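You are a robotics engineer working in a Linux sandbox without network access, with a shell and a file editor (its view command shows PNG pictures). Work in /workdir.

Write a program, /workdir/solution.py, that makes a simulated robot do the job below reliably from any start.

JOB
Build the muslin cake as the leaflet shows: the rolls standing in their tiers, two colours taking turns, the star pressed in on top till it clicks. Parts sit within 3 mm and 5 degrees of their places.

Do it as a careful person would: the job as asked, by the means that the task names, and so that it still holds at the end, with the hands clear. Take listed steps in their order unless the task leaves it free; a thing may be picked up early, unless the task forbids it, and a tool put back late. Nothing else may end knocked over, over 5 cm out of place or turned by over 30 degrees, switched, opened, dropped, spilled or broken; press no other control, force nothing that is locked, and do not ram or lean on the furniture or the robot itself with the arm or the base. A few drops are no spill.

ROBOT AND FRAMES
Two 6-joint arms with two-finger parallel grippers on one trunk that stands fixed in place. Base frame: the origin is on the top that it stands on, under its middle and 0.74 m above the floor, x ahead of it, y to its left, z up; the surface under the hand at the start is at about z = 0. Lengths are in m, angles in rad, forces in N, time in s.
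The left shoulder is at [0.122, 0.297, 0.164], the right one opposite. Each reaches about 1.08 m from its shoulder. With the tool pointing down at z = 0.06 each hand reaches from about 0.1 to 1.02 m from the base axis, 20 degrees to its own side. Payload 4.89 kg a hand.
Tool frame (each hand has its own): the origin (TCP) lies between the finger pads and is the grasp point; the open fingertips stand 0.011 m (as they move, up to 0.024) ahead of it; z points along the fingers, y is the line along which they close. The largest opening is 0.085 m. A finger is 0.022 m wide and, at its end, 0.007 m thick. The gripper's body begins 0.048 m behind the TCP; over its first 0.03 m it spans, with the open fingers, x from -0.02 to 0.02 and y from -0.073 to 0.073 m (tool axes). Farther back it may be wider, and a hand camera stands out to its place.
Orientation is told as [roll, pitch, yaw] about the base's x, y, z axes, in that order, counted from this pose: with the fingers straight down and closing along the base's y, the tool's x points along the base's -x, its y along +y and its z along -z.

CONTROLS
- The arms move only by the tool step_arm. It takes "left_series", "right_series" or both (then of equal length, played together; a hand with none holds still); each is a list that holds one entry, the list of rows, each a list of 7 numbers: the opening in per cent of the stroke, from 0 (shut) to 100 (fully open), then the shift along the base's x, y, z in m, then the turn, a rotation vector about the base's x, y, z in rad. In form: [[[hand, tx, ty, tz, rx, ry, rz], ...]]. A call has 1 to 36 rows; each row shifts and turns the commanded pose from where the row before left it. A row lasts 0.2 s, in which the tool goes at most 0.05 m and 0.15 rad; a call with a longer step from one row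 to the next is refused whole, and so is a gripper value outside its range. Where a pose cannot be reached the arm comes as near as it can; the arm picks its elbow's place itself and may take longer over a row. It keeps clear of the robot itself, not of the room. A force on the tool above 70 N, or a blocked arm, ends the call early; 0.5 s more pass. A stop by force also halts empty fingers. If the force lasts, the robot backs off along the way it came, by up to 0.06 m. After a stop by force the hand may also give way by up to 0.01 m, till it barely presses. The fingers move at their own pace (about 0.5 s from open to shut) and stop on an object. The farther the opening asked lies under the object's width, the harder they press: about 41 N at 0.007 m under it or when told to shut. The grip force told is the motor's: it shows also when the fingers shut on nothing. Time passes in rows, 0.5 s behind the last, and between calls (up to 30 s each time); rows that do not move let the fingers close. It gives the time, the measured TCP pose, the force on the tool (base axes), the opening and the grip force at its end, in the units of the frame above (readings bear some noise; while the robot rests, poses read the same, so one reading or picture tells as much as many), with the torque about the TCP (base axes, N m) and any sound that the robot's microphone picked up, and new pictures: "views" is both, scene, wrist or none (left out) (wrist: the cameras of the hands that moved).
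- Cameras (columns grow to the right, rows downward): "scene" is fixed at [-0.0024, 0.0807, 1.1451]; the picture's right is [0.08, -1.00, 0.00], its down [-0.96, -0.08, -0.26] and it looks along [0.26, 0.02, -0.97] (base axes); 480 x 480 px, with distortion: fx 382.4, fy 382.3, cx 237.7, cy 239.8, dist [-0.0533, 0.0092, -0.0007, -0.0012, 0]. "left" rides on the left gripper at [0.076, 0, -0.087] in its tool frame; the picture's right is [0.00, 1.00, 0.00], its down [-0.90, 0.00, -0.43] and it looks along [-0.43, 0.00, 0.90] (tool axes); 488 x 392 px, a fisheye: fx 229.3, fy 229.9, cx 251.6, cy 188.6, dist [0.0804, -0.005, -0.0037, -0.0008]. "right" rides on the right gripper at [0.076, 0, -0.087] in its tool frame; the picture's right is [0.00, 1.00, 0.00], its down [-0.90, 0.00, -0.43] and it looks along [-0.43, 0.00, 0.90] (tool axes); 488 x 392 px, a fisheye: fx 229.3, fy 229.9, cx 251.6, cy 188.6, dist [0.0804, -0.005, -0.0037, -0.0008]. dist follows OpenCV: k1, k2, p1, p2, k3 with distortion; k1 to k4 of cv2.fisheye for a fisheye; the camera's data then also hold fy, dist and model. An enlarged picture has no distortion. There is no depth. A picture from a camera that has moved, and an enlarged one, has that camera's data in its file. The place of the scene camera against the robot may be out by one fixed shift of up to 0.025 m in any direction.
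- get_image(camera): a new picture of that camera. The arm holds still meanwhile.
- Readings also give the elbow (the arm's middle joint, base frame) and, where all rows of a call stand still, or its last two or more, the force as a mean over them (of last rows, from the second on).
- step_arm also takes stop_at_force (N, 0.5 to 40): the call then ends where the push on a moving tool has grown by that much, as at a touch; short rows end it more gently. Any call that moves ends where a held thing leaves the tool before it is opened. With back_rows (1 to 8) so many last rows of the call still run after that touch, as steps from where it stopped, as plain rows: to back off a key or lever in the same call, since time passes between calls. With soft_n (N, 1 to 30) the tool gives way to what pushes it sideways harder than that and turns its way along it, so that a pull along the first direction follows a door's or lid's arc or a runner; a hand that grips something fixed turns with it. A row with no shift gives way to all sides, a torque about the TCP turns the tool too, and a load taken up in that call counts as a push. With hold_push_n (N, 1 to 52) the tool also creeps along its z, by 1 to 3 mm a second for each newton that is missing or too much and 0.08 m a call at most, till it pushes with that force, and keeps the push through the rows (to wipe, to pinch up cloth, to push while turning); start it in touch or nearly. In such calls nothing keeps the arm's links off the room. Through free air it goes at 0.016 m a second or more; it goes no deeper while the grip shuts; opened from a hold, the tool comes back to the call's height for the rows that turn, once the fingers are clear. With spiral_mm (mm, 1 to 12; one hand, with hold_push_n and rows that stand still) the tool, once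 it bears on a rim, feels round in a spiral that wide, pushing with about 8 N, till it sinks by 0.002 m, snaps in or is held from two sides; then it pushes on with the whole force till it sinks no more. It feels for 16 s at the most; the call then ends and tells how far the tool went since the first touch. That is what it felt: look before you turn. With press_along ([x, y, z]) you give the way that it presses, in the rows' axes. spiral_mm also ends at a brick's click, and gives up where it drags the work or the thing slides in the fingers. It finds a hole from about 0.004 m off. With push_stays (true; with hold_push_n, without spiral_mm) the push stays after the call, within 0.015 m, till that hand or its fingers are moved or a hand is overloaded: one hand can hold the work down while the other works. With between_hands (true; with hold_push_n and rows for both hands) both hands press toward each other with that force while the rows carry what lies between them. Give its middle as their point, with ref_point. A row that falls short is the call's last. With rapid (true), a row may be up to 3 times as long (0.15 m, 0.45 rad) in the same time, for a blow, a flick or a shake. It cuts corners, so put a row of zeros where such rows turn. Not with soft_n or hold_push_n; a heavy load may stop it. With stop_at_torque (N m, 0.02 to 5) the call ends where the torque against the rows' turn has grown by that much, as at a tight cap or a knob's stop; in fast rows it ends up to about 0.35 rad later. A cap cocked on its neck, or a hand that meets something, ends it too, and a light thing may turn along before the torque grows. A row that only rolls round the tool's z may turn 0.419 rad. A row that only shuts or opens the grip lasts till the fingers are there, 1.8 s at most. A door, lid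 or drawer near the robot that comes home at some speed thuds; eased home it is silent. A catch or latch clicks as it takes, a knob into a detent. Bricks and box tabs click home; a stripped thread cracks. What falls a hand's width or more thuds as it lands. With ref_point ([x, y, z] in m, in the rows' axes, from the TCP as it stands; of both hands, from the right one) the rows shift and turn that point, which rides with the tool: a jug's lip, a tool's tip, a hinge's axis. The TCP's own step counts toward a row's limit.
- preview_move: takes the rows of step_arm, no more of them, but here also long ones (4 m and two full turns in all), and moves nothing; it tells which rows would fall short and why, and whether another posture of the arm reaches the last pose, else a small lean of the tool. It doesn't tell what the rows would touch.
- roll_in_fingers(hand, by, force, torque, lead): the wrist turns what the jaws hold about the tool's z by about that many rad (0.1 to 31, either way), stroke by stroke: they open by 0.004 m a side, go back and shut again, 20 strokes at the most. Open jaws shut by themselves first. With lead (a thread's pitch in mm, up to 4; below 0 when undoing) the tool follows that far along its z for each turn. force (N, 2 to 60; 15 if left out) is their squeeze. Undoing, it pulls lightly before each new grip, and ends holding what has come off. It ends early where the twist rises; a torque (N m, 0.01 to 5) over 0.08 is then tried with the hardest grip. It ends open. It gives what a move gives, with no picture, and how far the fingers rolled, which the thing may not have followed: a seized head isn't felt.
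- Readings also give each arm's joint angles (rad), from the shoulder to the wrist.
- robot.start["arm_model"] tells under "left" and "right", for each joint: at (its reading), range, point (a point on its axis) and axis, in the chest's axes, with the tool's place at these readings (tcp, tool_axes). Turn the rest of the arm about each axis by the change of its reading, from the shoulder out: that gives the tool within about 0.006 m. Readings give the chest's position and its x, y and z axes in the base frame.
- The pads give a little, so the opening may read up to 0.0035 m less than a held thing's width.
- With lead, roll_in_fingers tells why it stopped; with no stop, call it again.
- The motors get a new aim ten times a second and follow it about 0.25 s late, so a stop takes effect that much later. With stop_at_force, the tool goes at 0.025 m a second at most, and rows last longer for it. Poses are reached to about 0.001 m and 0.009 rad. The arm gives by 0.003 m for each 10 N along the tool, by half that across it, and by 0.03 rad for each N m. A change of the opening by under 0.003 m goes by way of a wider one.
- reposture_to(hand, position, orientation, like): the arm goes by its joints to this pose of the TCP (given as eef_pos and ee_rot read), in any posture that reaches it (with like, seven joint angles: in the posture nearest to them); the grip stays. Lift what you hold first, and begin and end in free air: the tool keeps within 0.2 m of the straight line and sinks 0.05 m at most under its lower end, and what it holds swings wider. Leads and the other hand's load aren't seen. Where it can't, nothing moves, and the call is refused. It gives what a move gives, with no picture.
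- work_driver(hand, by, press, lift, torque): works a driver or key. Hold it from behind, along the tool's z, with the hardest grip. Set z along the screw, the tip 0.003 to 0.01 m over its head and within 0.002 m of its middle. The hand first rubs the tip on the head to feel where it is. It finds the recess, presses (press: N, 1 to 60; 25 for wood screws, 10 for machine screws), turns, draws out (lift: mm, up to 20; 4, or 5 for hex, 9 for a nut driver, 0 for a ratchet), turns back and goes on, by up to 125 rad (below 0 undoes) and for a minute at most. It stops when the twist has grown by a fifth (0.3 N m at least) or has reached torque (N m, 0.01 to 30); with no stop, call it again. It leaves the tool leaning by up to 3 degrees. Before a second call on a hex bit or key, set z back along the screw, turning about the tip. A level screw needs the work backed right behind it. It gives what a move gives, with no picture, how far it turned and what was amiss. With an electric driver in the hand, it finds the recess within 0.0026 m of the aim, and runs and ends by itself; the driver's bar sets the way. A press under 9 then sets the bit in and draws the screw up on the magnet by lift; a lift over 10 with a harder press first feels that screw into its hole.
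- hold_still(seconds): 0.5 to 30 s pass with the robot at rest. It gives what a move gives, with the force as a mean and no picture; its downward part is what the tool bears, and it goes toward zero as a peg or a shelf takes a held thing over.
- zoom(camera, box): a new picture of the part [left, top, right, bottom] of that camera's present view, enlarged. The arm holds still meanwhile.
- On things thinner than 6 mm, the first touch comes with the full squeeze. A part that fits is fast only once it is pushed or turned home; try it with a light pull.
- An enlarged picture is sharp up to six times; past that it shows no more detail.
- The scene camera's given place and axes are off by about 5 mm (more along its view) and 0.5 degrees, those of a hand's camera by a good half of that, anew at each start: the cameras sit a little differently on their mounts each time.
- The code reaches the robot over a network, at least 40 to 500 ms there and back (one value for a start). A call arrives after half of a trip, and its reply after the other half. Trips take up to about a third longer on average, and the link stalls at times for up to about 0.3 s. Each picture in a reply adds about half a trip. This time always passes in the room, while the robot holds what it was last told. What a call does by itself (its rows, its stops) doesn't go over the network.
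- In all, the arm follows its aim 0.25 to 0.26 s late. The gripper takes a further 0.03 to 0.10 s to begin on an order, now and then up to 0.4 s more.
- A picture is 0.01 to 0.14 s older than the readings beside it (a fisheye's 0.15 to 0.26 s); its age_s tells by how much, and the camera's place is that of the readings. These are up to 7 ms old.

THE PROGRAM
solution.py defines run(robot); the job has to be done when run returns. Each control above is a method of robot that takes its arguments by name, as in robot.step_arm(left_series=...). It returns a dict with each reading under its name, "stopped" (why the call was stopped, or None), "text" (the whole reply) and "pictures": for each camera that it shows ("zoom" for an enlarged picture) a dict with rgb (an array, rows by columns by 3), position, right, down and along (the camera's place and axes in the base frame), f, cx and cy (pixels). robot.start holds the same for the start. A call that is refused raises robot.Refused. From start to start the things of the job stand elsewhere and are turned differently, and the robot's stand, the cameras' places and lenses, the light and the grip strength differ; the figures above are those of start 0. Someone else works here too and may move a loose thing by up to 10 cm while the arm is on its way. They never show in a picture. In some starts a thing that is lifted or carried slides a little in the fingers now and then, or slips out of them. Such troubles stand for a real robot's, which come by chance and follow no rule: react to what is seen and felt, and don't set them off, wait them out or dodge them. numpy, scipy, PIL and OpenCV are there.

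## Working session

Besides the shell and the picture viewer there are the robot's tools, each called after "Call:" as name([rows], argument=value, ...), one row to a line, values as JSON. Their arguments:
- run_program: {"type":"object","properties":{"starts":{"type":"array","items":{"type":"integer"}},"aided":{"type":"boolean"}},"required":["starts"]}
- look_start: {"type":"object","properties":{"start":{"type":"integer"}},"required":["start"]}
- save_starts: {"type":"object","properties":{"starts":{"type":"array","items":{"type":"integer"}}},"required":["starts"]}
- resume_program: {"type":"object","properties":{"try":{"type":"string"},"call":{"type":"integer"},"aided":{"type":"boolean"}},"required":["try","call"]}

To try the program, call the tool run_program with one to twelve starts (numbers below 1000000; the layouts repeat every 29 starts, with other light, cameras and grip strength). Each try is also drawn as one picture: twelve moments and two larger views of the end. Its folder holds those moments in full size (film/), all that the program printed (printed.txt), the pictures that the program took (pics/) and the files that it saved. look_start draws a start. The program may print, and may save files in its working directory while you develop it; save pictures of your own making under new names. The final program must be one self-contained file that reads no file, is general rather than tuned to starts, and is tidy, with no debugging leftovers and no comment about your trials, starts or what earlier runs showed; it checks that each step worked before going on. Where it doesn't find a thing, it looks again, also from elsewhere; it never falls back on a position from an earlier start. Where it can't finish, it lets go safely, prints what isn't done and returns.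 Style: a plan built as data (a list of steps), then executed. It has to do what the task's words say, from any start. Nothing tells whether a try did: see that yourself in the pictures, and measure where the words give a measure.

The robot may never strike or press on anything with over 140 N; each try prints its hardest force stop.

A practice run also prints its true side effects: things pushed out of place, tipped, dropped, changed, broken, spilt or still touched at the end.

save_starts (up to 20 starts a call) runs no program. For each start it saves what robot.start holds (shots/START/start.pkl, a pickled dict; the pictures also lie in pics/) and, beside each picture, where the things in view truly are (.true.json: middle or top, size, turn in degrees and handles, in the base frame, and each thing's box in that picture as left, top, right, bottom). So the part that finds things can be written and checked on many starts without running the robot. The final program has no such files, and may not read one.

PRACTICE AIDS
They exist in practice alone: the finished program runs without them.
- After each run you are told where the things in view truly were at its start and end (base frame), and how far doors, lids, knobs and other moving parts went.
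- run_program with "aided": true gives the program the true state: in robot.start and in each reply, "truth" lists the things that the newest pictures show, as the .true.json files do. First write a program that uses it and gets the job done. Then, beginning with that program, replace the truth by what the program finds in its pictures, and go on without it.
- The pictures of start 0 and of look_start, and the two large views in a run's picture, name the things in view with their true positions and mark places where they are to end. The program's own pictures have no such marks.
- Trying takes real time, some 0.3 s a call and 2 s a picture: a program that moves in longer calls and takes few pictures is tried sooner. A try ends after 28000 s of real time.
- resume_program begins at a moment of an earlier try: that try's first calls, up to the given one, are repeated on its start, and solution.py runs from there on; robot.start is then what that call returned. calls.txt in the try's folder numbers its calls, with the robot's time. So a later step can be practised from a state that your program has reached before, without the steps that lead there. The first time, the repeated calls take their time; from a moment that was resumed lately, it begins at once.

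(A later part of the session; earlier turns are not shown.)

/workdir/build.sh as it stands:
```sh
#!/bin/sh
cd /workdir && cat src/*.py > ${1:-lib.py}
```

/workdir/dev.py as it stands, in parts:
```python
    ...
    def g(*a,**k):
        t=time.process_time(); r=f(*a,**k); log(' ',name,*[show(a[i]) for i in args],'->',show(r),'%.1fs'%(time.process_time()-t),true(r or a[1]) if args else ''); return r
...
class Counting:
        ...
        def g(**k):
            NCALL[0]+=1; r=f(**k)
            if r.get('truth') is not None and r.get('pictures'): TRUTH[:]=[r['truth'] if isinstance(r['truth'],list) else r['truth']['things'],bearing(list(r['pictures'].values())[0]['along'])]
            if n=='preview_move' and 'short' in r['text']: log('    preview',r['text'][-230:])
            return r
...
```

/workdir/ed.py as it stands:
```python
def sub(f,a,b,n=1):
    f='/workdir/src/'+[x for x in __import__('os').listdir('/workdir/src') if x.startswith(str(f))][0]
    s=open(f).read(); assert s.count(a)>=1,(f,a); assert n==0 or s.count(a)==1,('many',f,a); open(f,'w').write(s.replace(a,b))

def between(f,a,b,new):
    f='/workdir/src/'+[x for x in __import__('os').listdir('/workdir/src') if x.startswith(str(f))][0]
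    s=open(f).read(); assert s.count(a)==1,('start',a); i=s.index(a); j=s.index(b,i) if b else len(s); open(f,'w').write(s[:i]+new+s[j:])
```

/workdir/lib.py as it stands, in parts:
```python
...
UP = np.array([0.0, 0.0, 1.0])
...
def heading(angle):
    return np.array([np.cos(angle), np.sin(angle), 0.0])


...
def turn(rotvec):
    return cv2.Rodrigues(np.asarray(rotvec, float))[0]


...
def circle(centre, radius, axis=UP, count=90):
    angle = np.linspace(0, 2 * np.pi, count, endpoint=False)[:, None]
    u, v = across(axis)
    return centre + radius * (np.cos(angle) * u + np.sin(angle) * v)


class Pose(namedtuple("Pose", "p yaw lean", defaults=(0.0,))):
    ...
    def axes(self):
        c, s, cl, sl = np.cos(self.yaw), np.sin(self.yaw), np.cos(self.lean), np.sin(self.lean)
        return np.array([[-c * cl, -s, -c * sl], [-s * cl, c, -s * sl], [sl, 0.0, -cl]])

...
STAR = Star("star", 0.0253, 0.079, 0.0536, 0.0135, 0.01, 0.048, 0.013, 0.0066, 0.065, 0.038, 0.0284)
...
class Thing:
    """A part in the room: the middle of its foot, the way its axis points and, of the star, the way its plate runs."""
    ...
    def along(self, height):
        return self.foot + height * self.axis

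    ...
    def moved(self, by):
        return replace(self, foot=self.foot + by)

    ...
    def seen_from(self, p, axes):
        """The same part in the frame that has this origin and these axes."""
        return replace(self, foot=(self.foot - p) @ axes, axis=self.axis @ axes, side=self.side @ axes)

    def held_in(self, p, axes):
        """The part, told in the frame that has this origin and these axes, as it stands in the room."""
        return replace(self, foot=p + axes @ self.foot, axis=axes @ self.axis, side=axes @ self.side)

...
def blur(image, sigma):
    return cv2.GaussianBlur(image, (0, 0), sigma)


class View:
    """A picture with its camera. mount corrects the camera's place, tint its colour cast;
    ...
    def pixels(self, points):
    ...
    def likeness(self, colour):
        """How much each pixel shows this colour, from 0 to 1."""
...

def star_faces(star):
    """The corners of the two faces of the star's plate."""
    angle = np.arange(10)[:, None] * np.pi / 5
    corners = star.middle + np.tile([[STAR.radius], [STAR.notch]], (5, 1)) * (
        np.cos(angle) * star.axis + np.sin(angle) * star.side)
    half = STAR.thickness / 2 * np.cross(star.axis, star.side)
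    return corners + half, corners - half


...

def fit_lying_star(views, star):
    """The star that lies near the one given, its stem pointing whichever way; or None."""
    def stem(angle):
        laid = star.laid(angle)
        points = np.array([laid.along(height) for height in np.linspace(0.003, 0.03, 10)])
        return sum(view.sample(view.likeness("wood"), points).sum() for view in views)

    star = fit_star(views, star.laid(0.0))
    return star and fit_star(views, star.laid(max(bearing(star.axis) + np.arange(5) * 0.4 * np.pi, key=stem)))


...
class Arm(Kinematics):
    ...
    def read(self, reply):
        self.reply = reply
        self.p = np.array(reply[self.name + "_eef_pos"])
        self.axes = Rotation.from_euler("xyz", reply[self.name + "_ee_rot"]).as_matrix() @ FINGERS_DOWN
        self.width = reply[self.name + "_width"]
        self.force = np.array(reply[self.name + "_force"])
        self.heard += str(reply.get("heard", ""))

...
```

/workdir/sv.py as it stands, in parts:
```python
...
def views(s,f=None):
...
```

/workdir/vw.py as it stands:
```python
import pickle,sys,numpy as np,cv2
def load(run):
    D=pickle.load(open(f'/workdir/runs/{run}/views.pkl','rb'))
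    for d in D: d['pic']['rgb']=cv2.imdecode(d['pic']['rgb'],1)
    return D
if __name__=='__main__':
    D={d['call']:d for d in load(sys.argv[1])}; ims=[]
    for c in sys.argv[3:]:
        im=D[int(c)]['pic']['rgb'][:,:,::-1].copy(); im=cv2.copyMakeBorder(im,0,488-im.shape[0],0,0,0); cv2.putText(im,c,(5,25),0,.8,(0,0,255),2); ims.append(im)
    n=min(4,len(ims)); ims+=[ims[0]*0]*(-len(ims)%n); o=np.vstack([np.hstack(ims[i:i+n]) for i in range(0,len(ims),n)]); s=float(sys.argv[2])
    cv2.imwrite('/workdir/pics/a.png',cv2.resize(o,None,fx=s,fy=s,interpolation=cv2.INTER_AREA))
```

```bash
cd /workdir && cat src/70_lookout.py src/90_plan.py src/30_scan.py
```

```text
# ------------------------------------------------------------- looking round

# Outward angle, reach, roll and lean of the poses from which each arm surveys the table.
SURVEY = [(-1.2, 0.5, 0, -0.3), (-1.0, 0.3, 0, -0.3), (-0.4, 0.4, -1.5, -0.3), (-0.2, 0.4, -1.5, 0.7),
          (0.4, 0.33, 0, 0.35), (0.4, 0.4, 1.5, -0.3), (1.0, 0.5, 1.5, -0.3), (1.2, 0.5, 0, 0.7),
          (1.2, 0.5, -1.5, -0.3), (1.8, 0.3, -1.5, -0.3), (1.8, 0.3, -1.5, 0.35)]
# Reach, height, roll and lean of the poses from which it looks at both arms' feet without turning its shoulder.
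FOOT_SURVEY = [(0.32, 0.35, -2.1, 0.0), (0.4, 0.27, -2.8, 0.0), (0.32, 0.35, 0.0, 0.0), (0.32, 0.35, 0.0, 0.7)]
SURVEY_HEIGHT = 0.33
TABLE = np.array([[-0.12, -1.15], [0.76, 1.15]])
SURE = {Roll: 0.55, Tray: 0.75, Star: 9.0}

Vantage = namedtuple("Vantage", "pose sight")


class Lookout:
    """Finds the parts and keeps the room's list of them true."""

    def __init__(self, room):
        self.room = room
        self.arm = room.arms[0]
        self.first_views, self.refuted, self.sweeps = {}, [], 0

    def vantages(self, point, distance, leans=(-0.25, 0.1, 0.45, 0.8)):
        """The arm and parking that can best look at a point, and the poses to look from."""
        room, choices = self.room, []
        ahead = CAMERA + distance * turn([0, 0.2 - CAMERA_DIP, 0])[:, 2]
        poses = [pose_with(ahead, point, yaw, lean) for yaw in np.arange(12) * np.pi / 6 for lean in leans]
        for arm in room.arms:
            parking = room.parkings(room.other(arm))[0]
            clearance = Clearance(room, arm, parking)
            found = [Vantage(pose, (point - pose.p - pose.axes @ CAMERA) / distance)
                     for pose in poses if clearance(pose, berth=0.04) > 0.005]
            choices.append((len(found) * (2 if arm is self.arm else 1), arm, parking, found))
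        return sorted(choices, key=lambda choice: -choice[0])

    def tour(self, arm, parking, vantages, count, first=-UP):
        """Visits a few vantages that differ most, beginning with the one that looks most nearly along first."""
        def marks(vantage):
            return np.r_[vantage.sight, 0.25 * heading(vantage.pose.yaw)]

        def merit(vantage):
            effort = 0.03 * abs(wrap(vantage.pose.yaw - arm.pose.yaw))
            if not visited:
                return vantage.sight @ first - effort
            return min(np.linalg.norm(marks(vantage) - marks(other)) for other in visited) - effort

        visited, left = [], list(vantages)
        if not left or not self.room.make_way(arm, parking):
            return
        self.arm = arm
        while left and len(visited) < count:
            vantage = left.pop(np.argmax([merit(each) for each in left]))
            if self.room.try_travel(arm, vantage.pose):
                visited.append(vantage)
                yield arm

    def visit(self, point, distance, count, first=-UP, **choice):
        for farther in (1.0, 1.35, 1.8):
            _, arm, parking, vantages = self.vantages(point, farther * distance, **choice)[0]
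            if len(vantages) >= 2 * count:
                break
        return self.tour(arm, parking, vantages, count, first)

    def overlay(self, views, low, high):
        """A scan of each arm's views, with all that is known by now about its camera."""
        return Scan([View(view.picture, arm.mount, arm.tint, view.robot, view.parts)
                     for arm in views for view in views[arm]], low, high)

    def check_feet(self):
        """Looks round the arms' feet before they first turn: a shoulder would hit a tall part there."""
        room = self.room
        outward = {arm: -arm.side * arm.facing_in(arm.pose) for arm in room.arms}
        self.first_views = {arm: [] for arm in room.arms}
        for station, arm in itertools.product(FOOT_SURVEY, room.arms):
            room.try_travel(arm, arm.station(outward[arm], *station))
            self.first_views[arm].append(room.look(arm))
        for arm in room.arms:
            arm.tint = table_tint(self.first_views[arm])
        for arm in room.arms:
            claims = self.claims(self.overlay(self.first_views, arm.base - 0.3, arm.base + 0.3))
            room.loose += self.likeliest([claim for claim in claims
                                          if claim.score > 0.25 and apart(claim.middle, arm.base) < 0.25])

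    def sweep(self):
        """Pictures of the whole table, for each arm's camera; each time from other places."""
        room, views = self.room, {}
        change, self.sweeps = (0.0, 1.0, -0.8)[self.sweeps % 3], self.sweeps + 1
        for arm in room.arms:
            room.park(arm)
        for arm in room.arms:
            views[arm] = self.first_views.pop(arm, [])
            for outward, reach, roll, lean in SURVEY[::-1]:
                pose = arm.station(outward + 0.2 * change, reach + 0.04 * change,
                                   SURVEY_HEIGHT + 0.04 * (len(room.cake) > 13), roll, lean)
                if room.try_travel(arm, pose):
                    views[arm].append(room.look(arm))
            room.park(arm)
            arm.tint = table_tint(views[arm])
        return views

    def survey(self):
        """Looks over the whole table; the first time, it also finds how the cameras sit."""
        room, views = self.room, self.sweep()
        if not room.leaflets or not all(arm.mount.any() for arm in room.arms):
            scan = self.overlay(views, *TABLE)
            room.leaflets = scan.leaflets()
            room.wall = max([edge + 0.19 for edge, _, _ in room.leaflets] or [room.wall])
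            room.loose = self.likeliest(self.claims(scan))
            self.calibrate()
        self.take_stock(self.overlay(views, *TABLE))

    def calibrate(self):
        trays = [thing for thing in self.room.loose if isinstance(thing.shape, Tray)]
        for arm in self.room.arms:
            choices = [(min(len(vantages), 30) * tray.score, tray, parking, vantages) for tray in trays
                       for _, each, parking, vantages in self.vantages(tray.along(0.04), 0.25) if each is arm]
            for _, tray, parking, vantages in sorted(choices, key=lambda choice: -choice[0]):
                if arm.mount.any():
                    break
                views = [self.room.zoom(arm, tray.along(tray.shape.rim_top), tray.shape.rim_out + 0.025)
                         for _ in self.tour(arm, parking, vantages, 5)]
                mount, miss = fit_mount(views, tray)
                if miss < 0.8:
                    arm.mount = mount

    def claims(self, scan):
        """What looks like a part and is neither robot, leaflet nor cake."""
        room = self.room

        def possible(claim):
            x, y, _ = claim.middle
            return (all(apart(claim.middle, arm.base) > 0.08 for arm in room.arms) and np.hypot(x, y) > 0.055
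                    and all(x < edge or abs(y - middle) > LEAFLET_WIDTH / 2 for edge, middle, _ in room.leaflets)
                    and x < room.wall - 0.03 and not any(claim.overlaps(part) for part in room.cake))

        return [claim for claim in scan.claims() if possible(claim)]

    def lacking(self, claim, known):
        """Whether a part of this kind is still unaccounted for, and the place is not taken."""
        count = next(count for *kind, count in KIT if tuple(kind) == claim.kind)
        held = [arm.load for arm in self.room.arms if arm.load]
        same = [thing for thing in known + held + self.room.cake if thing.kind == claim.kind]
        return len(same) < count and not any(claim.overlaps(thing) for thing in known)

    def likeliest(self, claims, known=()):
        known = list(known)
        for claim in claims:
            if self.lacking(claim, known):
                known.append(claim)
        return known

    def take_stock(self, scan):
        """Replaces what was believed about the scanned area; whatever is doubtful gets a closer look."""
        room, claims = self.room, self.claims(scan)

        def matches(a, b):
            return a.kind == b.kind and a.upright == b.upright and apart(a.middle, b.middle) < 0.008

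        def promise(claim):
            remote = min([apart(claim.middle, thing.middle) for thing in known + room.cake], default=0.0)
            return claim.score - 0.5 * max(remote - 0.2, 0) - 0.15 * any(matches(claim, old) for old in self.refuted)

        believed = [thing for thing in room.loose if thing.sure]
        known = [thing for thing in believed
                 if not scan.covers(thing.middle) or any(matches(claim, thing) for claim in claims)]
        known = self.likeliest([claim for claim in claims if claim.upright and claim.colour != "white"
                                and claim.score > SURE[type(claim.shape)]], known)
        claims = sorted(claims + [thing for thing in believed if thing not in known], key=promise, reverse=True)
        room.loose = self.likeliest(claims, known)
        for check, patience in ((self.standing, 6), (self.lying, 3)):
            misses = Counter()
            for claim in claims:
                if misses[claim.kind] < patience and self.lacking(claim, known):
                    found = check(claim)
                    known = self.likeliest([found] if found else [], known)
                    if not found:
                        misses[claim.kind] += 1
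                        self.refuted.append(claim)
        room.loose = [replace(thing, sure=True) for thing in known]
        inside = ((room.clutter[:, :2] > (scan.x.min(), scan.y.min()))
                  & (room.clutter[:, :2] < (scan.x.max(), scan.y.max()))).all(1)
        clutter = [cell for cell in scan.clutter()
                   if all(apart(cell, (x, y)) > radius + 0.02
                          for thing in known + room.cake for x, y, radius, _ in thing.pillars())]
        room.clutter = np.vstack([room.clutter[~inside], np.reshape(clutter, (-1, 4))])

    def star_views(self, star):
        visits = self.visit(star.middle, 0.22, 2, heading(0) - UP, leans=(-0.25, 0.1))
        return [self.room.zoom(arm, star.middle, 0.05 if star.upright else 0.07) for arm in visits]

    def standing(self, claim):
        """The part as a close look shows it, if it stands upright there."""
        thing = claim.stood()
        if claim.shape is STAR:
            views = self.star_views(thing)
            return fit_star(views, thing) if len(views) == 2 else None
        for arm in self.visit(thing.top, 0.24, 1):
            view = self.room.zoom(arm, thing.top, thing.shape.radius + 0.035)
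            return fit_roll(view, thing, 0.03) if isinstance(thing.shape, Roll) else fit_tray(view, thing, 0.02)
        return None

    def lying(self, claim):
        """The star as a close look shows it, or the roll as a look at one of its ends does, if it lies there."""
        thing = claim.laid(bearing(claim.axis))
        if claim.shape is STAR:
            views = self.star_views(thing)
            return fit_lying_star(views, thing) if len(views) == 2 else None
        for sight in (thing.axis, -thing.axis, thing.side) if isinstance(claim.shape, Roll) else ():
            for arm in self.visit(thing.middle, 0.25, 1, sight - 0.5 * UP, leans=(-0.6, -0.4)):
                found = fit_lying_roll(self.room.zoom(arm, thing.middle, 0.075), thing)
                if found:
                    return found
        return None

    def look_round(self, place):
        """Takes stock of the table round a place."""
        point = place * [1, 1, 0]
        views = [self.room.look(arm) for arm in self.visit(point, 0.36, 4, leans=(-0.1, 0.2, 0.45))]
        if len(views) > 1:
            self.take_stock(Scan(views, point - 0.16, point + 0.16))


# ------------------------------------------------------------------ the plan

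TRIES = 6

Tier = namedtuple("Tier", "tray roll ring count colours")
Step = namedtuple("Step", "words action shape colour tier index", defaults=(None,) * 4)

TIERS = [Tier(BOARD, MUSLIN, 0.0454, 6, ("blue", "white")),
         Tier(WIDE, CLOTH, 0.0344, 6, ("yellow", "green")),
         Tier(NARROW, SOCK, 0.0243, 5, ("pink",))]


def make_plan():
    plan = [Step("look round the arms' feet", Builder.check_feet),
            Step("find the board and the parts", Builder.find_parts),
            Step("choose where the rings begin", Builder.turn_pattern),
            Step("move the parts that the cake would cut off", Builder.gather)]
    for tier in TIERS:
        if tier.tray is not BOARD:
            plan.append(Step(f"put the {tier.tray.name} on the peg", Builder.stack_tier, tier.tray, "wood"))
        for index, colour in zip(range(tier.count), itertools.cycle(tier.colours)):
            plan.append(Step(f"stand {tier.roll.name} {index + 1} ({colour}) in the {tier.tray.name}",
                             Builder.stand_roll, tier.roll, colour, tier, index))
    return plan + [Step("press the star in", Builder.press_star, STAR, "gold"),
                   Step("take the hands clear", Builder.clear_hands)]


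def run(robot):
    plan = make_plan()
    builder = Builder(robot, plan)
    for number, step in enumerate(plan):
        if not builder.attempt(step):
            builder.let_go()
            print("Not done: " + "; ".join(left.words for left in plan[number:]))
            return
    print("The cake is built.")


# ------------------------------------------------ finding things on the table

CELL = 0.0025
LEAFLET_WIDTH, LEAFLET_LENGTH, LEAFLET_SLOPE = 0.42, 0.3, np.radians(60)


def table_tint(views):
    """The colour cast of one camera, taken from the grey table."""
    x, y = np.mgrid[0.0:0.55:0.01, -0.7:0.9:0.01]
    points = np.stack([x, y, 0 * x], -1).reshape(-1, 3)
    shades = np.vstack([np.column_stack([view.sample(view.rgb[..., c], points[view.sees(points)]) + 8.0
                                         for c in range(3)]) for view in views])
    return np.median(shades / shades.mean(1, keepdims=True), axis=0)


class Scan:
    """Several pictures laid over each other on level planes above a part of the table."""

    def __init__(self, views, low, high):
        self.views = views
        cells = 4 * np.ceil(np.subtract(high, low)[:2] / (4 * CELL)).astype(int)
        self.x, self.y = np.reshape(low[:2], (2, 1, 1)) + CELL * np.indices(cells)
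        self.colour, self.images, self.planes = None, [], {}

    def unfold(self, colour, grid):
        """Each view's likeness over a flat grid of points, with the weight that it deserves."""
        coarse = cv2.resize(grid, None, fx=0.25, fy=0.25, interpolation=cv2.INTER_AREA)
        if colour != self.colour:
            self.colour, self.images = colour, [view.likeness(colour).astype(np.float32) for view in self.views]
        for view, image in zip(self.views, self.images):
            uv, distance = (cv2.resize(values.astype(np.float32), grid.shape[1::-1])
                            for values in (view.pixels(coarse), np.linalg.norm(coarse - view.centre, axis=-1)))
            nearness = np.minimum(0.4 / distance, 1)
            weight = (cv2.remap(view.depth, uv, None, cv2.INTER_NEAREST) > distance) * nearness ** 2 * nearness
            yield cv2.remap(image, uv, None, cv2.INTER_LINEAR), weight

    def level(self, z):
        return np.stack([self.x, self.y, np.full_like(self.x, z)], -1)

    def plane(self, colour, z, slack=1):
        """How well the views agree that this colour lies at this height."""
        if (colour, z) not in self.planes:
            total, weights = 0.0, 0.08
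            for image, weight in self.unfold(colour, self.level(z)):
                total = total + weight * cv2.dilate(image, np.ones((slack, slack)))
                weights = weights + weight
            self.planes[colour, z] = (total / weights) ** 2
        return self.planes[colour, z]

    def covers(self, point):
        """Whether the views could have shown a part at this point."""
        inside = (self.x.min() + 0.025 < point[0] < self.x.max() - 0.025
                  and self.y.min() + 0.025 < point[1] < self.y.max() - 0.025)
        return inside and sum(view.sees(point[None])[0] for view in self.views) >= 2

    @staticmethod
    def match(plane, outside, band=0.008, around=1.0):
        """Mean within a shape less the mean in a band round it; outside(x, y) is the distance from its edge."""
        distance = outside(*np.mgrid[-34:35, -34:35] * CELL)
        inner, outer = distance < 0, (distance > 0.003) & (distance < 0.003 + band)
        return cv2.filter2D(plane, -1, inner / inner.sum() - around * outer / outer.sum())

    def disc(self, colour, z, radius, around=1.0):
        return self.match(self.plane(colour, z), lambda x, y: np.hypot(x, y) - radius, around=around)

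    def bar(self, colour, z, length, width):
        """The best match of a bar at any bearing, and that bearing."""
        angles = np.linspace(0, np.pi, 18, endpoint=False)
        scores = np.array([self.match(self.plane(colour, z), lambda x, y, a=a: np.maximum(
            abs(x * np.cos(a) + y * np.sin(a)) - length / 2,
            abs(y * np.cos(a) - x * np.sin(a)) - width / 2)) for a in angles])
        return scores.max(0), angles[scores.argmax(0)]

    def peaks(self, score, least):
        best = (score >= cv2.dilate(score, np.ones((9, 9)))) & (score > least)
        return [((i, j), np.array([self.x[i, j], self.y[i, j], 0.0])) for i, j in np.argwhere(best)]

    def rolls(self, shape, colour):
        score = self.disc(colour, shape.height, shape.radius - 0.002)
        found = [Thing(shape, colour, p, UP, score[at]) for at, p in self.peaks(score, 0.2)]
        score, angle = self.bar(colour, 1.4 * shape.radius, shape.height - 0.003, 1.6 * shape.radius)
        return found + [Thing(shape, colour, p, UP, score[at] - 0.08).laid(angle[at])
                        for at, p in self.peaks(score, 0.25)]

    def trays(self, shape, colour):
        rim = self.match(self.plane("rim", shape.rim_top, slack=2),
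                         lambda x, y: abs(np.hypot(x, y) - shape.rim_in - 0.0015) - 0.002, 0.005)
        post = self.disc(colour, shape.post_top - 0.006, shape.post, around=0.0)
        score = 1.6 * np.sqrt(np.maximum(rim, 0) * np.maximum(post, 0))
        return [Thing(shape, colour, p, UP, score[at]) for at, p in self.peaks(score, 0.25)]

    def stars(self, shape, colour):
        score, angle = self.bar(colour, shape.middle + 0.006, 1.7 * shape.radius, 1.2 * shape.thickness)
        found = [Thing(shape, colour, p, UP, score[at], heading(angle[at])) for at, p in self.peaks(score, 0.2)]
        score = self.disc(colour, shape.thickness, shape.notch + 0.002)
        return found + [Thing(shape, colour, p, UP, score[at] - 0.08).laid(0.0) for at, p in self.peaks(score, 0.25)]

    def claims(self):
        """Everything that looks like a part, the likeliest first."""
        finders = {Roll: self.rolls, Tray: self.trays, Star: self.stars}
        claims = [thing for shape, colour, _ in KIT for thing in finders[type(shape)](shape, colour)]
        busy = self.plane("clutter", 0.01)
        for claim in claims:
            distance = np.hypot(self.x - claim.middle[0], self.y - claim.middle[1]) - claim.shape.radius
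            claim.score -= 0.7 * max(busy[(distance > 0.01) & (distance < 0.035)].mean() - 0.15, 0)
        return sorted((claim for claim in claims if claim.score > 0.15), key=lambda claim: -claim.score)

    def clutter(self):
        """Low pillars over whatever is not bare table."""
        cells = self.level(0.01)[2::5, 2::5][cv2.blur(self.plane("clutter", 0.01), (5, 5))[2::5, 2::5] > 0.4]
        return np.c_[cells[:, :2], np.tile([0.009, 0.04], (len(cells), 1))]

    def leaflets(self):
        """Where printed sheets lean: the middle of each one's lower edge."""
        up, y = np.mgrid[0.005:0.195:0.004, -1.2:1.198:0.004]
        edges, profiles = np.arange(0.4, 0.72, 0.005), []
        for edge in edges:
            grid = np.stack([edge + up * np.cos(LEAFLET_SLOPE), y, up * np.sin(LEAFLET_SLOPE)], -1)
            image, weight = np.array(list(self.unfold("print", grid))).transpose(1, 0, 2, 3)
            agreement = (image * weight).sum(0) ** 2 - ((image * weight) ** 2).sum(0)
            profiles.append((agreement / (weight.sum(0) ** 2 - (weight ** 2).sum(0) + 0.05)).mean(0))
        score = cv2.blur(np.array(profiles), (int(0.95 * LEAFLET_WIDTH / 0.004), 1))
        found = []
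        while score.max() > 0.06:
            i, j = np.unravel_index(score.argmax(), score.shape)
            found.append(np.array([edges[i], y[0, j], score[i, j]]))
            score[:, abs(y[0] - y[0, j]) < LEAFLET_WIDTH] = 0
        return found
```

```bash
cd /workdir && cat t_held.py; cat x4.py; cat dev.py; ls runs; ls runs/022_start10; du -sh runs; df -h . | tail -1
```

```text
import vw,time,re,sys
import lib
from lib import *
src=open('lib.py').read()
def variant(expr):
    s=src[src.index('def match_star'):src.index('def fit_star')]
    s=s.replace('    def misfit(by):','    gains=[[g,%s] for g,w in gains]\n    def misfit(by):'%expr); exec(s,lib.__dict__)
ang=lambda a:round(float(np.degrees(np.arctan2(a[0],-a[2]))),1)
C=[]
for run in ('020_start10','020_start5'):
    D=[d for d in vw.load(run) if d['load']]; C+=[(d,d['load'][2:]) for d in D[:-1]]
d={d['call']:d for d in vw.load('021_start5')}; C+=[(d[c],(np.array([-.0003,0,.0737]),-UP)) for c in (86,97)]
nom=Thing(STAR,'gold',np.array([0,0,.0652]),-UP,side=heading(0))
for e in sys.argv[1:]:
    variant(e); o=[]
    for d,(f,a) in C:
        v=View(d['pic'],d['mount'],d['tint']); A=d['axes']; g=lib.fit_shifted_star(v,nom.held_in(d['p'],A),A)
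        l=g and g.seen_from(d['p'],A); o.append(l and '%.0f:%.1f/%.1f/%.1f'%(ang(a),*(l.foot-f)[::2]*1e3,ang(l.axis)-ang(a)))
    print(e,*o)
KEYS={3: [0.331, 0.34, 0.338], 5: [0.56, 0.041, 0.282], 10: [0.637, 0.342, 0.29]}
def run(robot):
    plan=make_plan(); B=Builder(robot,plan); R=B.room
    key=min(KEYS,key=lambda k:np.linalg.norm(np.subtract(KEYS[k],robot.start['left_eef_pos'])))
    preset(B,DATA[key]); B.clear_hands()
    take=B.take; done=[]
    def odd(thing,move):
        if thing.shape is not STAR or done: return take(thing,move)
        arm=move.arm
        take(thing,move._replace(grip=hand_on(thing,move.grip.yaw,.12*(key==10),0,.029))); done.append(1)
        o=arm.opening; arm.set_opening(0); arm.set_opening(0); arm.opening=o
        g=hand_on(thing,move.grip.yaw,0,0,.038); log('true load',show(arm.load)); arm.load=thing.seen_from(g.p,g.axes); log('told',show(arm.load))
    B.take=odd
    if key==5:
        sl=Arm.slide
        def weak(self,by,force):
            if self.load and self.load.shape is STAR: by=UP*max(by[2],B.goal(plan[-2]).foot[2]+.0032-self.held.foot[2]); force=3
            return sl(self,by,force)
        Arm.slide=weak
    for s in plan:
        if s.shape in (WIDE,NARROW,STAR): log('result',B.attempt(s))
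    B.clear_hands()


# ---- development wrapper
import time, pickle, traceback
LOG=open('log.txt','w'); T0=time.process_time()
def log(*a,**k): print(*a,file=LOG,flush=True,**k)
def mm(v): return np.round(np.asarray(v,float)*1e3,1).tolist()
def show(x):
    if isinstance(x,Thing): return f"<{x} {mm(x.foot)} ax{np.round(np.degrees(x.axis[:2]),1).tolist()} s{x.score:.2f}>"
    if isinstance(x,Pose): return f"P({mm(x.p)},{x.yaw:.2f},{x.lean:.2f})"
    if isinstance(x,Move): return f"M({x.merit*1e3:.1f},{x.arm.name},park{mm(x.parking.p)},{show(x.grip)},{x.seat and (round(float(x.seat.yaw),2),x.seat.offset)})"
    if isinstance(x,(tuple,list)): return '('+', '.join(show(y) for y in x[:25])+')'
    if isinstance(x,np.ndarray): return str(mm(x))
    return str(x)[:60]
TRUTH=[[],None]
def true(t):
    if not isinstance(t,Thing) or not TRUTH[0]: return ''
    x=min(TRUTH[0],key=lambda x:np.linalg.norm(x['centre']-t.middle)+5*abs(x['size'][2]-t.shape.height)*0)
    d=t.middle-x['centre']; A=TRUTH[1]
    return f"T{mm(d)} cam{mm([d@heading(A),d@heading(A+np.pi/2)])} tilt {x['tilt']} yaw {x['yaw']}"+(f" {x['name']} {x['size']}" if t.shape is STAR or np.linalg.norm(d)>.01 else '')
def trace(owner,name,args=()):
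    f=owner[name] if isinstance(owner,dict) else getattr(owner,name)
    def g(*a,**k):
        t=time.process_time(); r=f(*a,**k); log(' ',name,*[show(a[i]) for i in args],'->',show(r),'%.1fs'%(time.process_time()-t),true(r or a[1]) if args else ''); return r
    if isinstance(owner,dict): owner[name]=g
    else: setattr(owner,name,g)
for n in ('fit_shifted_roll','fit_shifted_star','fit_roll','fit_tray','fit_star','fit_lying_roll','fit_mount'): trace(globals(),n,(1,))
trace(Builder,'choose')
_follow=Arm.follow
def follow(self,poses,**o):
    try: return _follow(self,poses,**o)
    finally:
        g=poses[-1]; r=self.reply
        log('    mv',NCALL[0],self.name[0],len(poses),show(g),'err',mm(self.p-g.p),np.round(turn_between(g.axes,self.axes)*1e3).astype(int).tolist(),'F',np.round(self.force,1).tolist(),'w',mm(self.width),'G%.0f'%r[self.name+'_grip_force'] if self.load else '',*o,(r['stopped'] or '').replace('the force on the tool changed by as much as was asked','F').split('; the commanded')[0],{k:v for k,v in r.items() if not k.startswith(('left','right','chest','stopped in')) and k not in('text','pictures','stopped','clock','truth')} or '', r['text'].replace('\n',' | ') if 'spiral_mm' in o else '')
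Arm.follow=follow
_attempt=Builder.attempt
def attempt(self,step):
    log('==',step.words,'clock',self.room.arms[0].reply.get('clock'),self.room.arms[1].reply.get('clock'),'cpu %.0f'%(time.process_time()-T0),'wall %.0f'%(time.time()-W0))
    r=_attempt(self,step)
    if step.action is Builder.turn_pattern: log('phase',self.phase)
    if step.shape is None: log('loose',*[show(t) for t in self.room.loose+self.room.cake],sep='\n   '); log('leaflets',self.room.leaflets,len(self.room.clutter))
    return r
Builder.attempt=attempt
_init=Setback.__init__
def init(self,*a): _init(self,*a); log('!! SETBACK',a)
Setback.__init__=init
PICS=[]
_view=Room.view
def view(self,arm,picture,without=None):
    v=_view(self,arm,picture,without); log('    pic',NCALL[0],arm.name,'zoom' if not v.fisheye else 'wide')
    PICS.append(dict(call=NCALL[0],arm=arm.name,pic=dict(picture,rgb=cv2.imencode('.png',picture['rgb'])[1]),mount=arm.mount,tint=arm.tint,robot=v.robot,parts=[(t.shape.name,t.colour,t.foot,t.axis) for t in v.parts],p=arm.p,axes=arm.axes,load=arm.load and (arm.load.shape.name,arm.load.colour,arm.load.foot,arm.load.axis),truth=TRUTH[0]))
    return v
Room.view=view
NCALL=[0]
class Counting:
    def __init__(self,r): self.r=r
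    def __getattr__(self,n):
        f=getattr(self.r,n)
        if n in('start','Refused'): return f
        def g(**k):
            NCALL[0]+=1; r=f(**k)
            if r.get('truth') is not None and r.get('pictures'): TRUTH[:]=[r['truth'] if isinstance(r['truth'],list) else r['truth']['things'],bearing(list(r['pictures'].values())[0]['along'])]
            if n=='preview_move' and 'short' in r['text']: log('    preview',r['text'][-230:])
            return r
        return g
_run=run
def run(robot):
    global W0; W0=time.time()
    try: _run(Counting(robot))
    except BaseException: log(traceback.format_exc()); print(traceback.format_exc()[-600:])
    import resource
    log('end cpu %.0f'%(time.process_time()-T0),'wall %.0f'%(time.time()-W0),'maxrss MB',resource.getrusage(resource.RUSAGE_SELF).ru_maxrss//1024)
    pickle.dump(PICS,open('views.pkl','wb'))
002_start0
003_start2
004_start4
005_start4
006_start4
007_start0
007_start1
007_start8
008_start0
008_start10
008_start12
008_start14
008_start16
008_start18
008_start19
009_start2
010_start10
010_start13
010_start2
011_start2
011_start4
012_start12
012_start2
012_start4
013_start12
013_start2
013_start4
014_start12
014_start2
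014_start4
015_start0
015_start1
015_start10
015_start16
015_start19
015_start8
016_start0
016_start16
016_start2
016_start8
017_start10
017_start3
017_start5
017_start6
017_start7
017_start9
018_start1
018_start16
018_start2
018_start3
019_start10
019_start3
019_start5
020_start10
020_start5
021_start10
021_start5
022_start10
022_start5
calls.txt
film
film.png
log.txt
pics
printed.txt
solution.py
views.pkl
2.1G	runs
/dev/vda        252G  3.5G   78G   5% /
```

```bash
cd /workdir
grep -n "true load\|told\|fit_shifted_star\|pic " runs/022_start10/log.txt | tail -30; grep -n "true load\|told\|fit_shifted_star" runs/021_start10/log.txt runs/022_start5/log.txt runs/021_start5/log.txt; cat vw.py; cat ed.py
```

```text
416:    pic 453 left wide
418:    pic 456 left wide
420:    pic 459 left wide
422:    pic 462 left wide
424:    pic 465 left wide
426:    pic 468 left wide
428:    pic 471 left wide
431:    pic 476 right wide
433:    pic 479 right wide
435:    pic 482 right wide
437:    pic 485 right wide
439:    pic 488 right wide
441:    pic 491 right wide
443:    pic 494 right wide
445:    pic 497 right wide
447:    pic 500 right wide
449:    pic 503 right wide
451:    pic 506 right wide
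455:    pic 513 right zoom
470:    pic 529 right zoom
487:    pic 548 right zoom
493:    pic 553 right wide
495:    pic 556 right wide
497:    pic 559 right wide
499:    pic 562 right wide
501:    pic 565 right zoom
503:    pic 568 right zoom
506:    pic 571 right zoom
508:    pic 574 right zoom
514:    pic 582 left zoom
runs/021_start10/log.txt:90:true load <star [-6.2, -0.0, 71.7] ax[6.9, 0.0] s0.90>
runs/021_start10/log.txt:91:told <star [0.0, 0.0, 65.2] ax[0.0, 0.0] s0.90>
runs/021_start10/log.txt:96:  fit_shifted_star <star [227.0, 155.3, 248.4] ax[0.3, -0.1] s0.90> -> <star [226.9, 161.8, 240.5] ax[0.3, -7.0] s0.78> 0.4s T[-0.8, 79.2, 104.7] cam[79.2, -0.4] tilt 0 yaw 135.0 narrow cake tier [0.084, 0.084, 0.05]
runs/022_start5/log.txt:96:true load <star [0.1, -0.0, 75.3] ax[0.2, 0.0] s0.95>
runs/022_start5/log.txt:97:told <star [0.0, 0.0, 65.2] ax[0.0, 0.0] s0.95>
runs/022_start5/log.txt:102:  fit_shifted_star <star [174.4, -183.2, 250.9] ax[-0.4, -0.1] s0.95> -> <star [174.4, -183.1, 240.2] ax[-0.4, -0.1] s0.85> 0.2s T[0.1, -80.3, 104.8] cam[80.2, -1.4] tilt 0 yaw -92.0 narrow cake tier [0.084, 0.084, 0.05]
runs/021_start5/log.txt:91:true load <star [-0.3, 0.0, 73.7] ax[0.0, -0.0] s0.95>
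runs/021_start5/log.txt:92:told <star [0.0, 0.0, 65.2] ax[0.0, 0.0] s0.95>
runs/021_start5/log.txt:97:  fit_shifted_star <star [175.7, -185.0, 249.1] ax[-0.1, 0.0] s0.95> -> <star [175.7, -185.0, 240.9] ax[-0.1, 0.0] s0.83> 0.6s T[2.6, -81.0, 105.5] cam[81.0, 2.5] tilt 0 yaw -92.0 narrow cake tier [0.084, 0.084, 0.05]
runs/021_start5/log.txt:109:  fit_shifted_star <star [172.8, -103.8, 205.9] ax[0.0, 0.3] s0.83> -> <star [172.8, -86.2, 207.6] ax[-0.0, -18.5] s0.80> 0.3s T[-0.2, 0.5, 69.3] cam[-0.5, -0.2] tilt 0 yaw -92.0 narrow cake tier [0.084, 0.084, 0.05]
import pickle,sys,numpy as np,cv2
def load(run):
    D=pickle.load(open(f'/workdir/runs/{run}/views.pkl','rb'))
    for d in D: d['pic']['rgb']=cv2.imdecode(d['pic']['rgb'],1)
    return D
if __name__=='__main__':
    D={d['call']:d for d in load(sys.argv[1])}; ims=[]
    for c in sys.argv[3:]:
        im=D[int(c)]['pic']['rgb'][:,:,::-1].copy(); im=cv2.copyMakeBorder(im,0,488-im.shape[0],0,0,0); cv2.putText(im,c,(5,25),0,.8,(0,0,255),2); ims.append(im)
    n=min(4,len(ims)); ims+=[ims[0]*0]*(-len(ims)%n); o=np.vstack([np.hstack(ims[i:i+n]) for i in range(0,len(ims),n)]); s=float(sys.argv[2])
    cv2.imwrite('/workdir/pics/a.png',cv2.resize(o,None,fx=s,fy=s,interpolation=cv2.INTER_AREA))
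def sub(f,a,b,n=1):
    f='/workdir/src/'+[x for x in __import__('os').listdir('/workdir/src') if x.startswith(str(f))][0]
    s=open(f).read(); assert s.count(a)>=1,(f,a); assert n==0 or s.count(a)==1,('many',f,a); open(f,'w').write(s.replace(a,b))

def between(f,a,b,new):
    f='/workdir/src/'+[x for x in __import__('os').listdir('/workdir/src') if x.startswith(str(f))][0]
    s=open(f).read(); assert s.count(a)==1,('start',a); i=s.index(a); j=s.index(b,i) if b else len(s); open(f,'w').write(s[:i]+new+s[j:])
```

```bash
cd /workdir && cp -r src src_023 && python3 - <<'E'
from ed import *
between(40,'def star_faces','def fit_lying_star','''def star_masks(view, star):
    """The pixels that the star's plate covers, and those that its stem does."""
    def filled(outlines, arrange):
        mask = np.zeros(view.rgb.shape[:2], np.uint8)
        for outline in outlines:
            cv2.fillPoly(mask, [arrange((view.pixels(outline) * 16).round().astype(np.int32))], 1, shift=4)
        return mask.astype(bool)

    angle = np.arange(10)[:, None] * np.pi / 5
    corners = star.middle + np.tile([[STAR.radius], [STAR.notch]], (5, 1)) * (
        np.cos(angle) * star.axis + np.sin(angle) * star.side)
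    front, back = (corners + side * STAR.thickness / 2 * np.cross(star.axis, star.side) for side in (1, -1))
    plate = filled([front, back] + [[front[i], front[i - 1], back[i - 1], back[i]] for i in range(10)], np.array)
    drums = [np.vstack([circle(star.along(z), radius, star.axis, 12) for z in ends]) for radius, *ends in STEM]
    return plate, filled(drums, cv2.convexHull) & ~plate


def match_star(views, changed, guesses, least):
    """Of the stars that changed makes from a few numbers, the one that the views show; or None."""
    guesses = np.array(list(guesses), float)
    near, golds, gains = changed(0 * guesses[0]), [view.likeness("gold") for view in views], []
    for view, gold in zip(views, golds):
        wood, seen = view.likeness("wood"), view.depth > np.linalg.norm(near.top - view.centre)
        gains.append([(2 * gold - 1) * seen, 2 * (wood - blur(wood, 12)) * seen])

    def misfit(by):
        return -sum(gain[mask].sum() for view, pair in zip(views, gains)
                    for gain, mask in zip(pair, star_masks(view, changed(by))))

    by = min(guesses, key=misfit)
    for size in (4.0, 2.0, 0.7):
        simplex = by + size * np.eye(len(by) + 1, len(by), -1)
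        by = minimize(misfit, by, method="Nelder-Mead", options=dict(initial_simplex=simplex, xatol=0.03, fatol=3)).x
    star, scores = changed(by), []
    for view, gold in zip(views, golds):
        plate, _ = star_masks(view, star)
        border = cv2.dilate(plate.astype(np.uint8), np.ones((19, 19))).astype(bool) & ~plate
        scores.append(gold[plate].mean() - gold[border].mean() if plate.any() else 0.0)
    return replace(star, score=np.mean(scores)) if np.mean(scores) > least else None


def fit_star(views, star):
    """The star that shows near the one given, with the same tilt; or None. Its height takes two views."""
    def changed(by):
        turned = star.held_in(np.zeros(3), turn(by[0] / 25 * UP))
        return turned.moved(star.middle + np.pad(by, (0, 4 - len(by)))[1:] / 1000 - turned.middle)

    turns, shifts = np.arange(-4, 4) * (9.8 if star.upright else 3.9), range(-12, 13, 6)
    found = match_star(views, changed, itertools.product(turns, shifts, shifts, *[[0]] * (len(views) > 1)), 0.7)
    return found if found and abs(found.foot[2] - star.foot[2]) < 0.008 else None


def fit_shifted_star(view, star, axes):
    """The star in a hand with these axes, which may have slid along the fingers or tipped between them; or None."""
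    def changed(by):
        turned = star.held_in(np.zeros(3), turn(sum(by[1:]) / 50 * axes[:, 1]))
        return turned.moved(star.middle + by[0] / 1000 * axes[:, 2] - turned.middle)

    slides = range(-12, 19, 3)
    found = match_star([view], changed, itertools.product(slides, range(-15, 16, 3)), 0.55)
    if found and found.axis @ star.axis > np.cos(0.045):
        return match_star([view], changed, zip(slides), 0.55)
    return found


''')
sub(15,'''
KIT = [''','''# Radius, lower and upper end of the star's peg, collar and stalk.
STEM = [(0.005, 0.0, 0.013), (0.009, 0.013, 0.017), (0.0038, 0.017, 0.04)]

KIT = [''')
E
./build.sh; cat > t_held.py <<'E'
import vw,time,re,sys
import lib
from lib import *
src=open('lib.py').read()
def variant(expr):
    s=src[src.index('def match_star'):src.index('def fit_star')]
    s=s.replace('2 * (wood - blur(wood, 12))',expr); exec(s,lib.__dict__)
ang=lambda a:round(float(np.degrees(np.arctan2(a[0],-a[2]))),1)
C=[]
for run in ('020_start10','020_start5'):
    D=[d for d in vw.load(run) if d['load']]; C+=[(d,d['load'][2:]) for d in D[:-1]]
d={d['call']:d for d in vw.load('021_start5')}; C+=[(d[c],(np.array([-.0003,0,.0737]),-UP)) for c in (86,97)]
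for run,f,a in (('021_start10',[-6.2,0,71.7],6.9),('022_start10',[-6.6,0,72.8],6.9),('022_start5',[.1,0,75.3],.2)):
    D=[d for d in vw.load(run) if d['load'] and d['load'][0]=='star']; a=np.radians(a); C+=[(D[1],(np.array(f)/1e3,np.array([np.sin(a),0,-np.cos(a)])))]; print(run,D[1]['call'])
nom=Thing(STAR,'gold',np.array([0,0,.0652]),-UP,side=heading(0))
for e in sys.argv[1:]:
    variant(e); o=[]
    for d,(f,a) in C:
        v=View(d['pic'],d['mount'],d['tint']); A=d['axes']; g=lib.fit_shifted_star(v,nom.held_in(d['p'],A),A)
        l=g and g.seen_from(d['p'],A); o.append(l and '%.0f:%.1f/%.1f/%.1f/s%.2f'%(ang(a),*(l.foot-f)[::2]*1e3,ang(l.axis)-ang(a),l.score))
    print(e,*o)
E
python3 t_held.py '0*wood' '(wood - blur(wood, 12))' '2 * (wood - blur(wood, 12))' '4 * (wood - blur(wood, 12))'
```

```text
021_start10 84
022_start10 103
022_start5 91
0*wood 0:-0.5/0.6/0.0/s0.89 -0:0.0/0.5/0.1/s0.87 0:-0.5/1.0/-0.2/s0.89 -0:0.7/0.1/0.2/s0.84 6:0.7/0.7/-1.2/s0.90 -6:-0.1/0.2/0.3/s0.89 -11:-0.7/3.3/-0.8/s0.77 11:0.0/1.1/0.6/s0.88 0:-0.1/0.6/-0.2/s0.87 -0:-0.3/0.8/0.2/s0.85 -0:-0.3/1.3/0.1/s0.86 0:-0.6/0.8/-0.2/s0.75 6:0.5/0.6/-0.6/s0.86 -5:0.3/0.1/0.3/s0.85 -12:-0.4/1.7/-0.1/s0.78 12:2.1/-0.9/-1.2/s0.87 -0:0.3/0.7/0.0/s0.83 -0:0.3/-0.2/0.0/s0.86 7:0.3/1.3/-0.6/s0.78 7:6.6/3.9/-6.9/s0.70 0:-0.1/0.7/-0.2/s0.85
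(wood - blur(wood, 12)) 0:-0.5/0.6/0.0/s0.89 -0:0.0/0.5/0.1/s0.87 0:-0.5/1.0/-0.2/s0.89 -0:0.7/0.1/0.2/s0.84 6:-0.1/0.8/-0.4/s0.90 -6:-0.7/0.4/1.0/s0.89 -11:-1.1/3.0/-0.4/s0.77 11:-0.0/1.1/0.7/s0.88 0:-0.1/0.6/-0.2/s0.87 -0:-0.3/0.3/0.2/s0.86 -0:-0.3/1.4/0.1/s0.85 0:-0.6/0.8/-0.2/s0.75 6:-0.3/1.0/0.3/s0.85 -5:0.0/0.2/0.5/s0.84 -12:-1.0/1.6/0.6/s0.78 12:2.0/-1.0/-1.1/s0.87 -0:0.3/0.7/0.0/s0.83 -0:0.3/-0.2/0.0/s0.86 7:0.3/1.3/-0.6/s0.78 7:1.8/5.0/-1.8/s0.69 0:-0.1/0.6/-0.2/s0.85
2 * (wood - blur(wood, 12)) 0:-0.5/0.6/0.0/s0.89 -0:0.0/0.4/0.1/s0.87 0:-0.5/0.9/-0.2/s0.89 -0:0.7/0.1/0.2/s0.84 6:-0.1/0.8/-0.4/s0.90 -6:-0.8/0.1/1.0/s0.89 -11:-1.2/3.2/-0.3/s0.76 11:-0.0/1.1/0.7/s0.88 0:-0.1/1.0/-0.2/s0.86 -0:-0.3/-0.2/0.2/s0.86 -0:-0.3/1.4/0.1/s0.85 0:-0.6/0.8/-0.2/s0.75 6:0.4/0.5/-0.5/s0.86 -5:-0.2/0.3/0.8/s0.84 -12:-0.9/1.5/0.5/s0.78 12:1.6/-1.2/-0.6/s0.87 -0:0.3/-0.3/0.0/s0.83 -0:0.3/-0.2/0.0/s0.86 7:0.3/1.3/-0.5/s0.78 7:1.8/5.0/-1.7/s0.69 0:-0.1/0.6/-0.2/s0.85
4 * (wood - blur(wood, 12)) 0:-0.5/0.5/0.0/s0.89 -0:0.0/0.4/0.1/s0.87 0:-0.5/1.0/-0.2/s0.88 -0:0.7/-0.3/0.2/s0.84 6:-0.1/0.8/-0.4/s0.90 -6:-0.7/0.1/0.9/s0.89 -11:-1.4/2.9/-0.1/s0.76 11:-0.1/1.0/0.8/s0.88 0:-0.1/1.0/-0.2/s0.86 -0:-0.3/-0.2/0.2/s0.86 -0:-0.3/1.4/0.1/s0.85 0:-0.6/1.0/-0.2/s0.75 6:0.4/0.6/-0.5/s0.86 -5:-0.5/0.2/1.1/s0.84 -12:-0.9/1.5/0.5/s0.78 12:1.9/-1.1/-1.0/s0.87 -0:0.3/-0.3/0.0/s0.83 -0:3.6/-1.0/-3.5/s0.85 7:-0.2/1.4/0.0/s0.78 7:1.3/4.8/-1.2/s0.69 0:-0.1/0.6/-0.2/s0.85
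```

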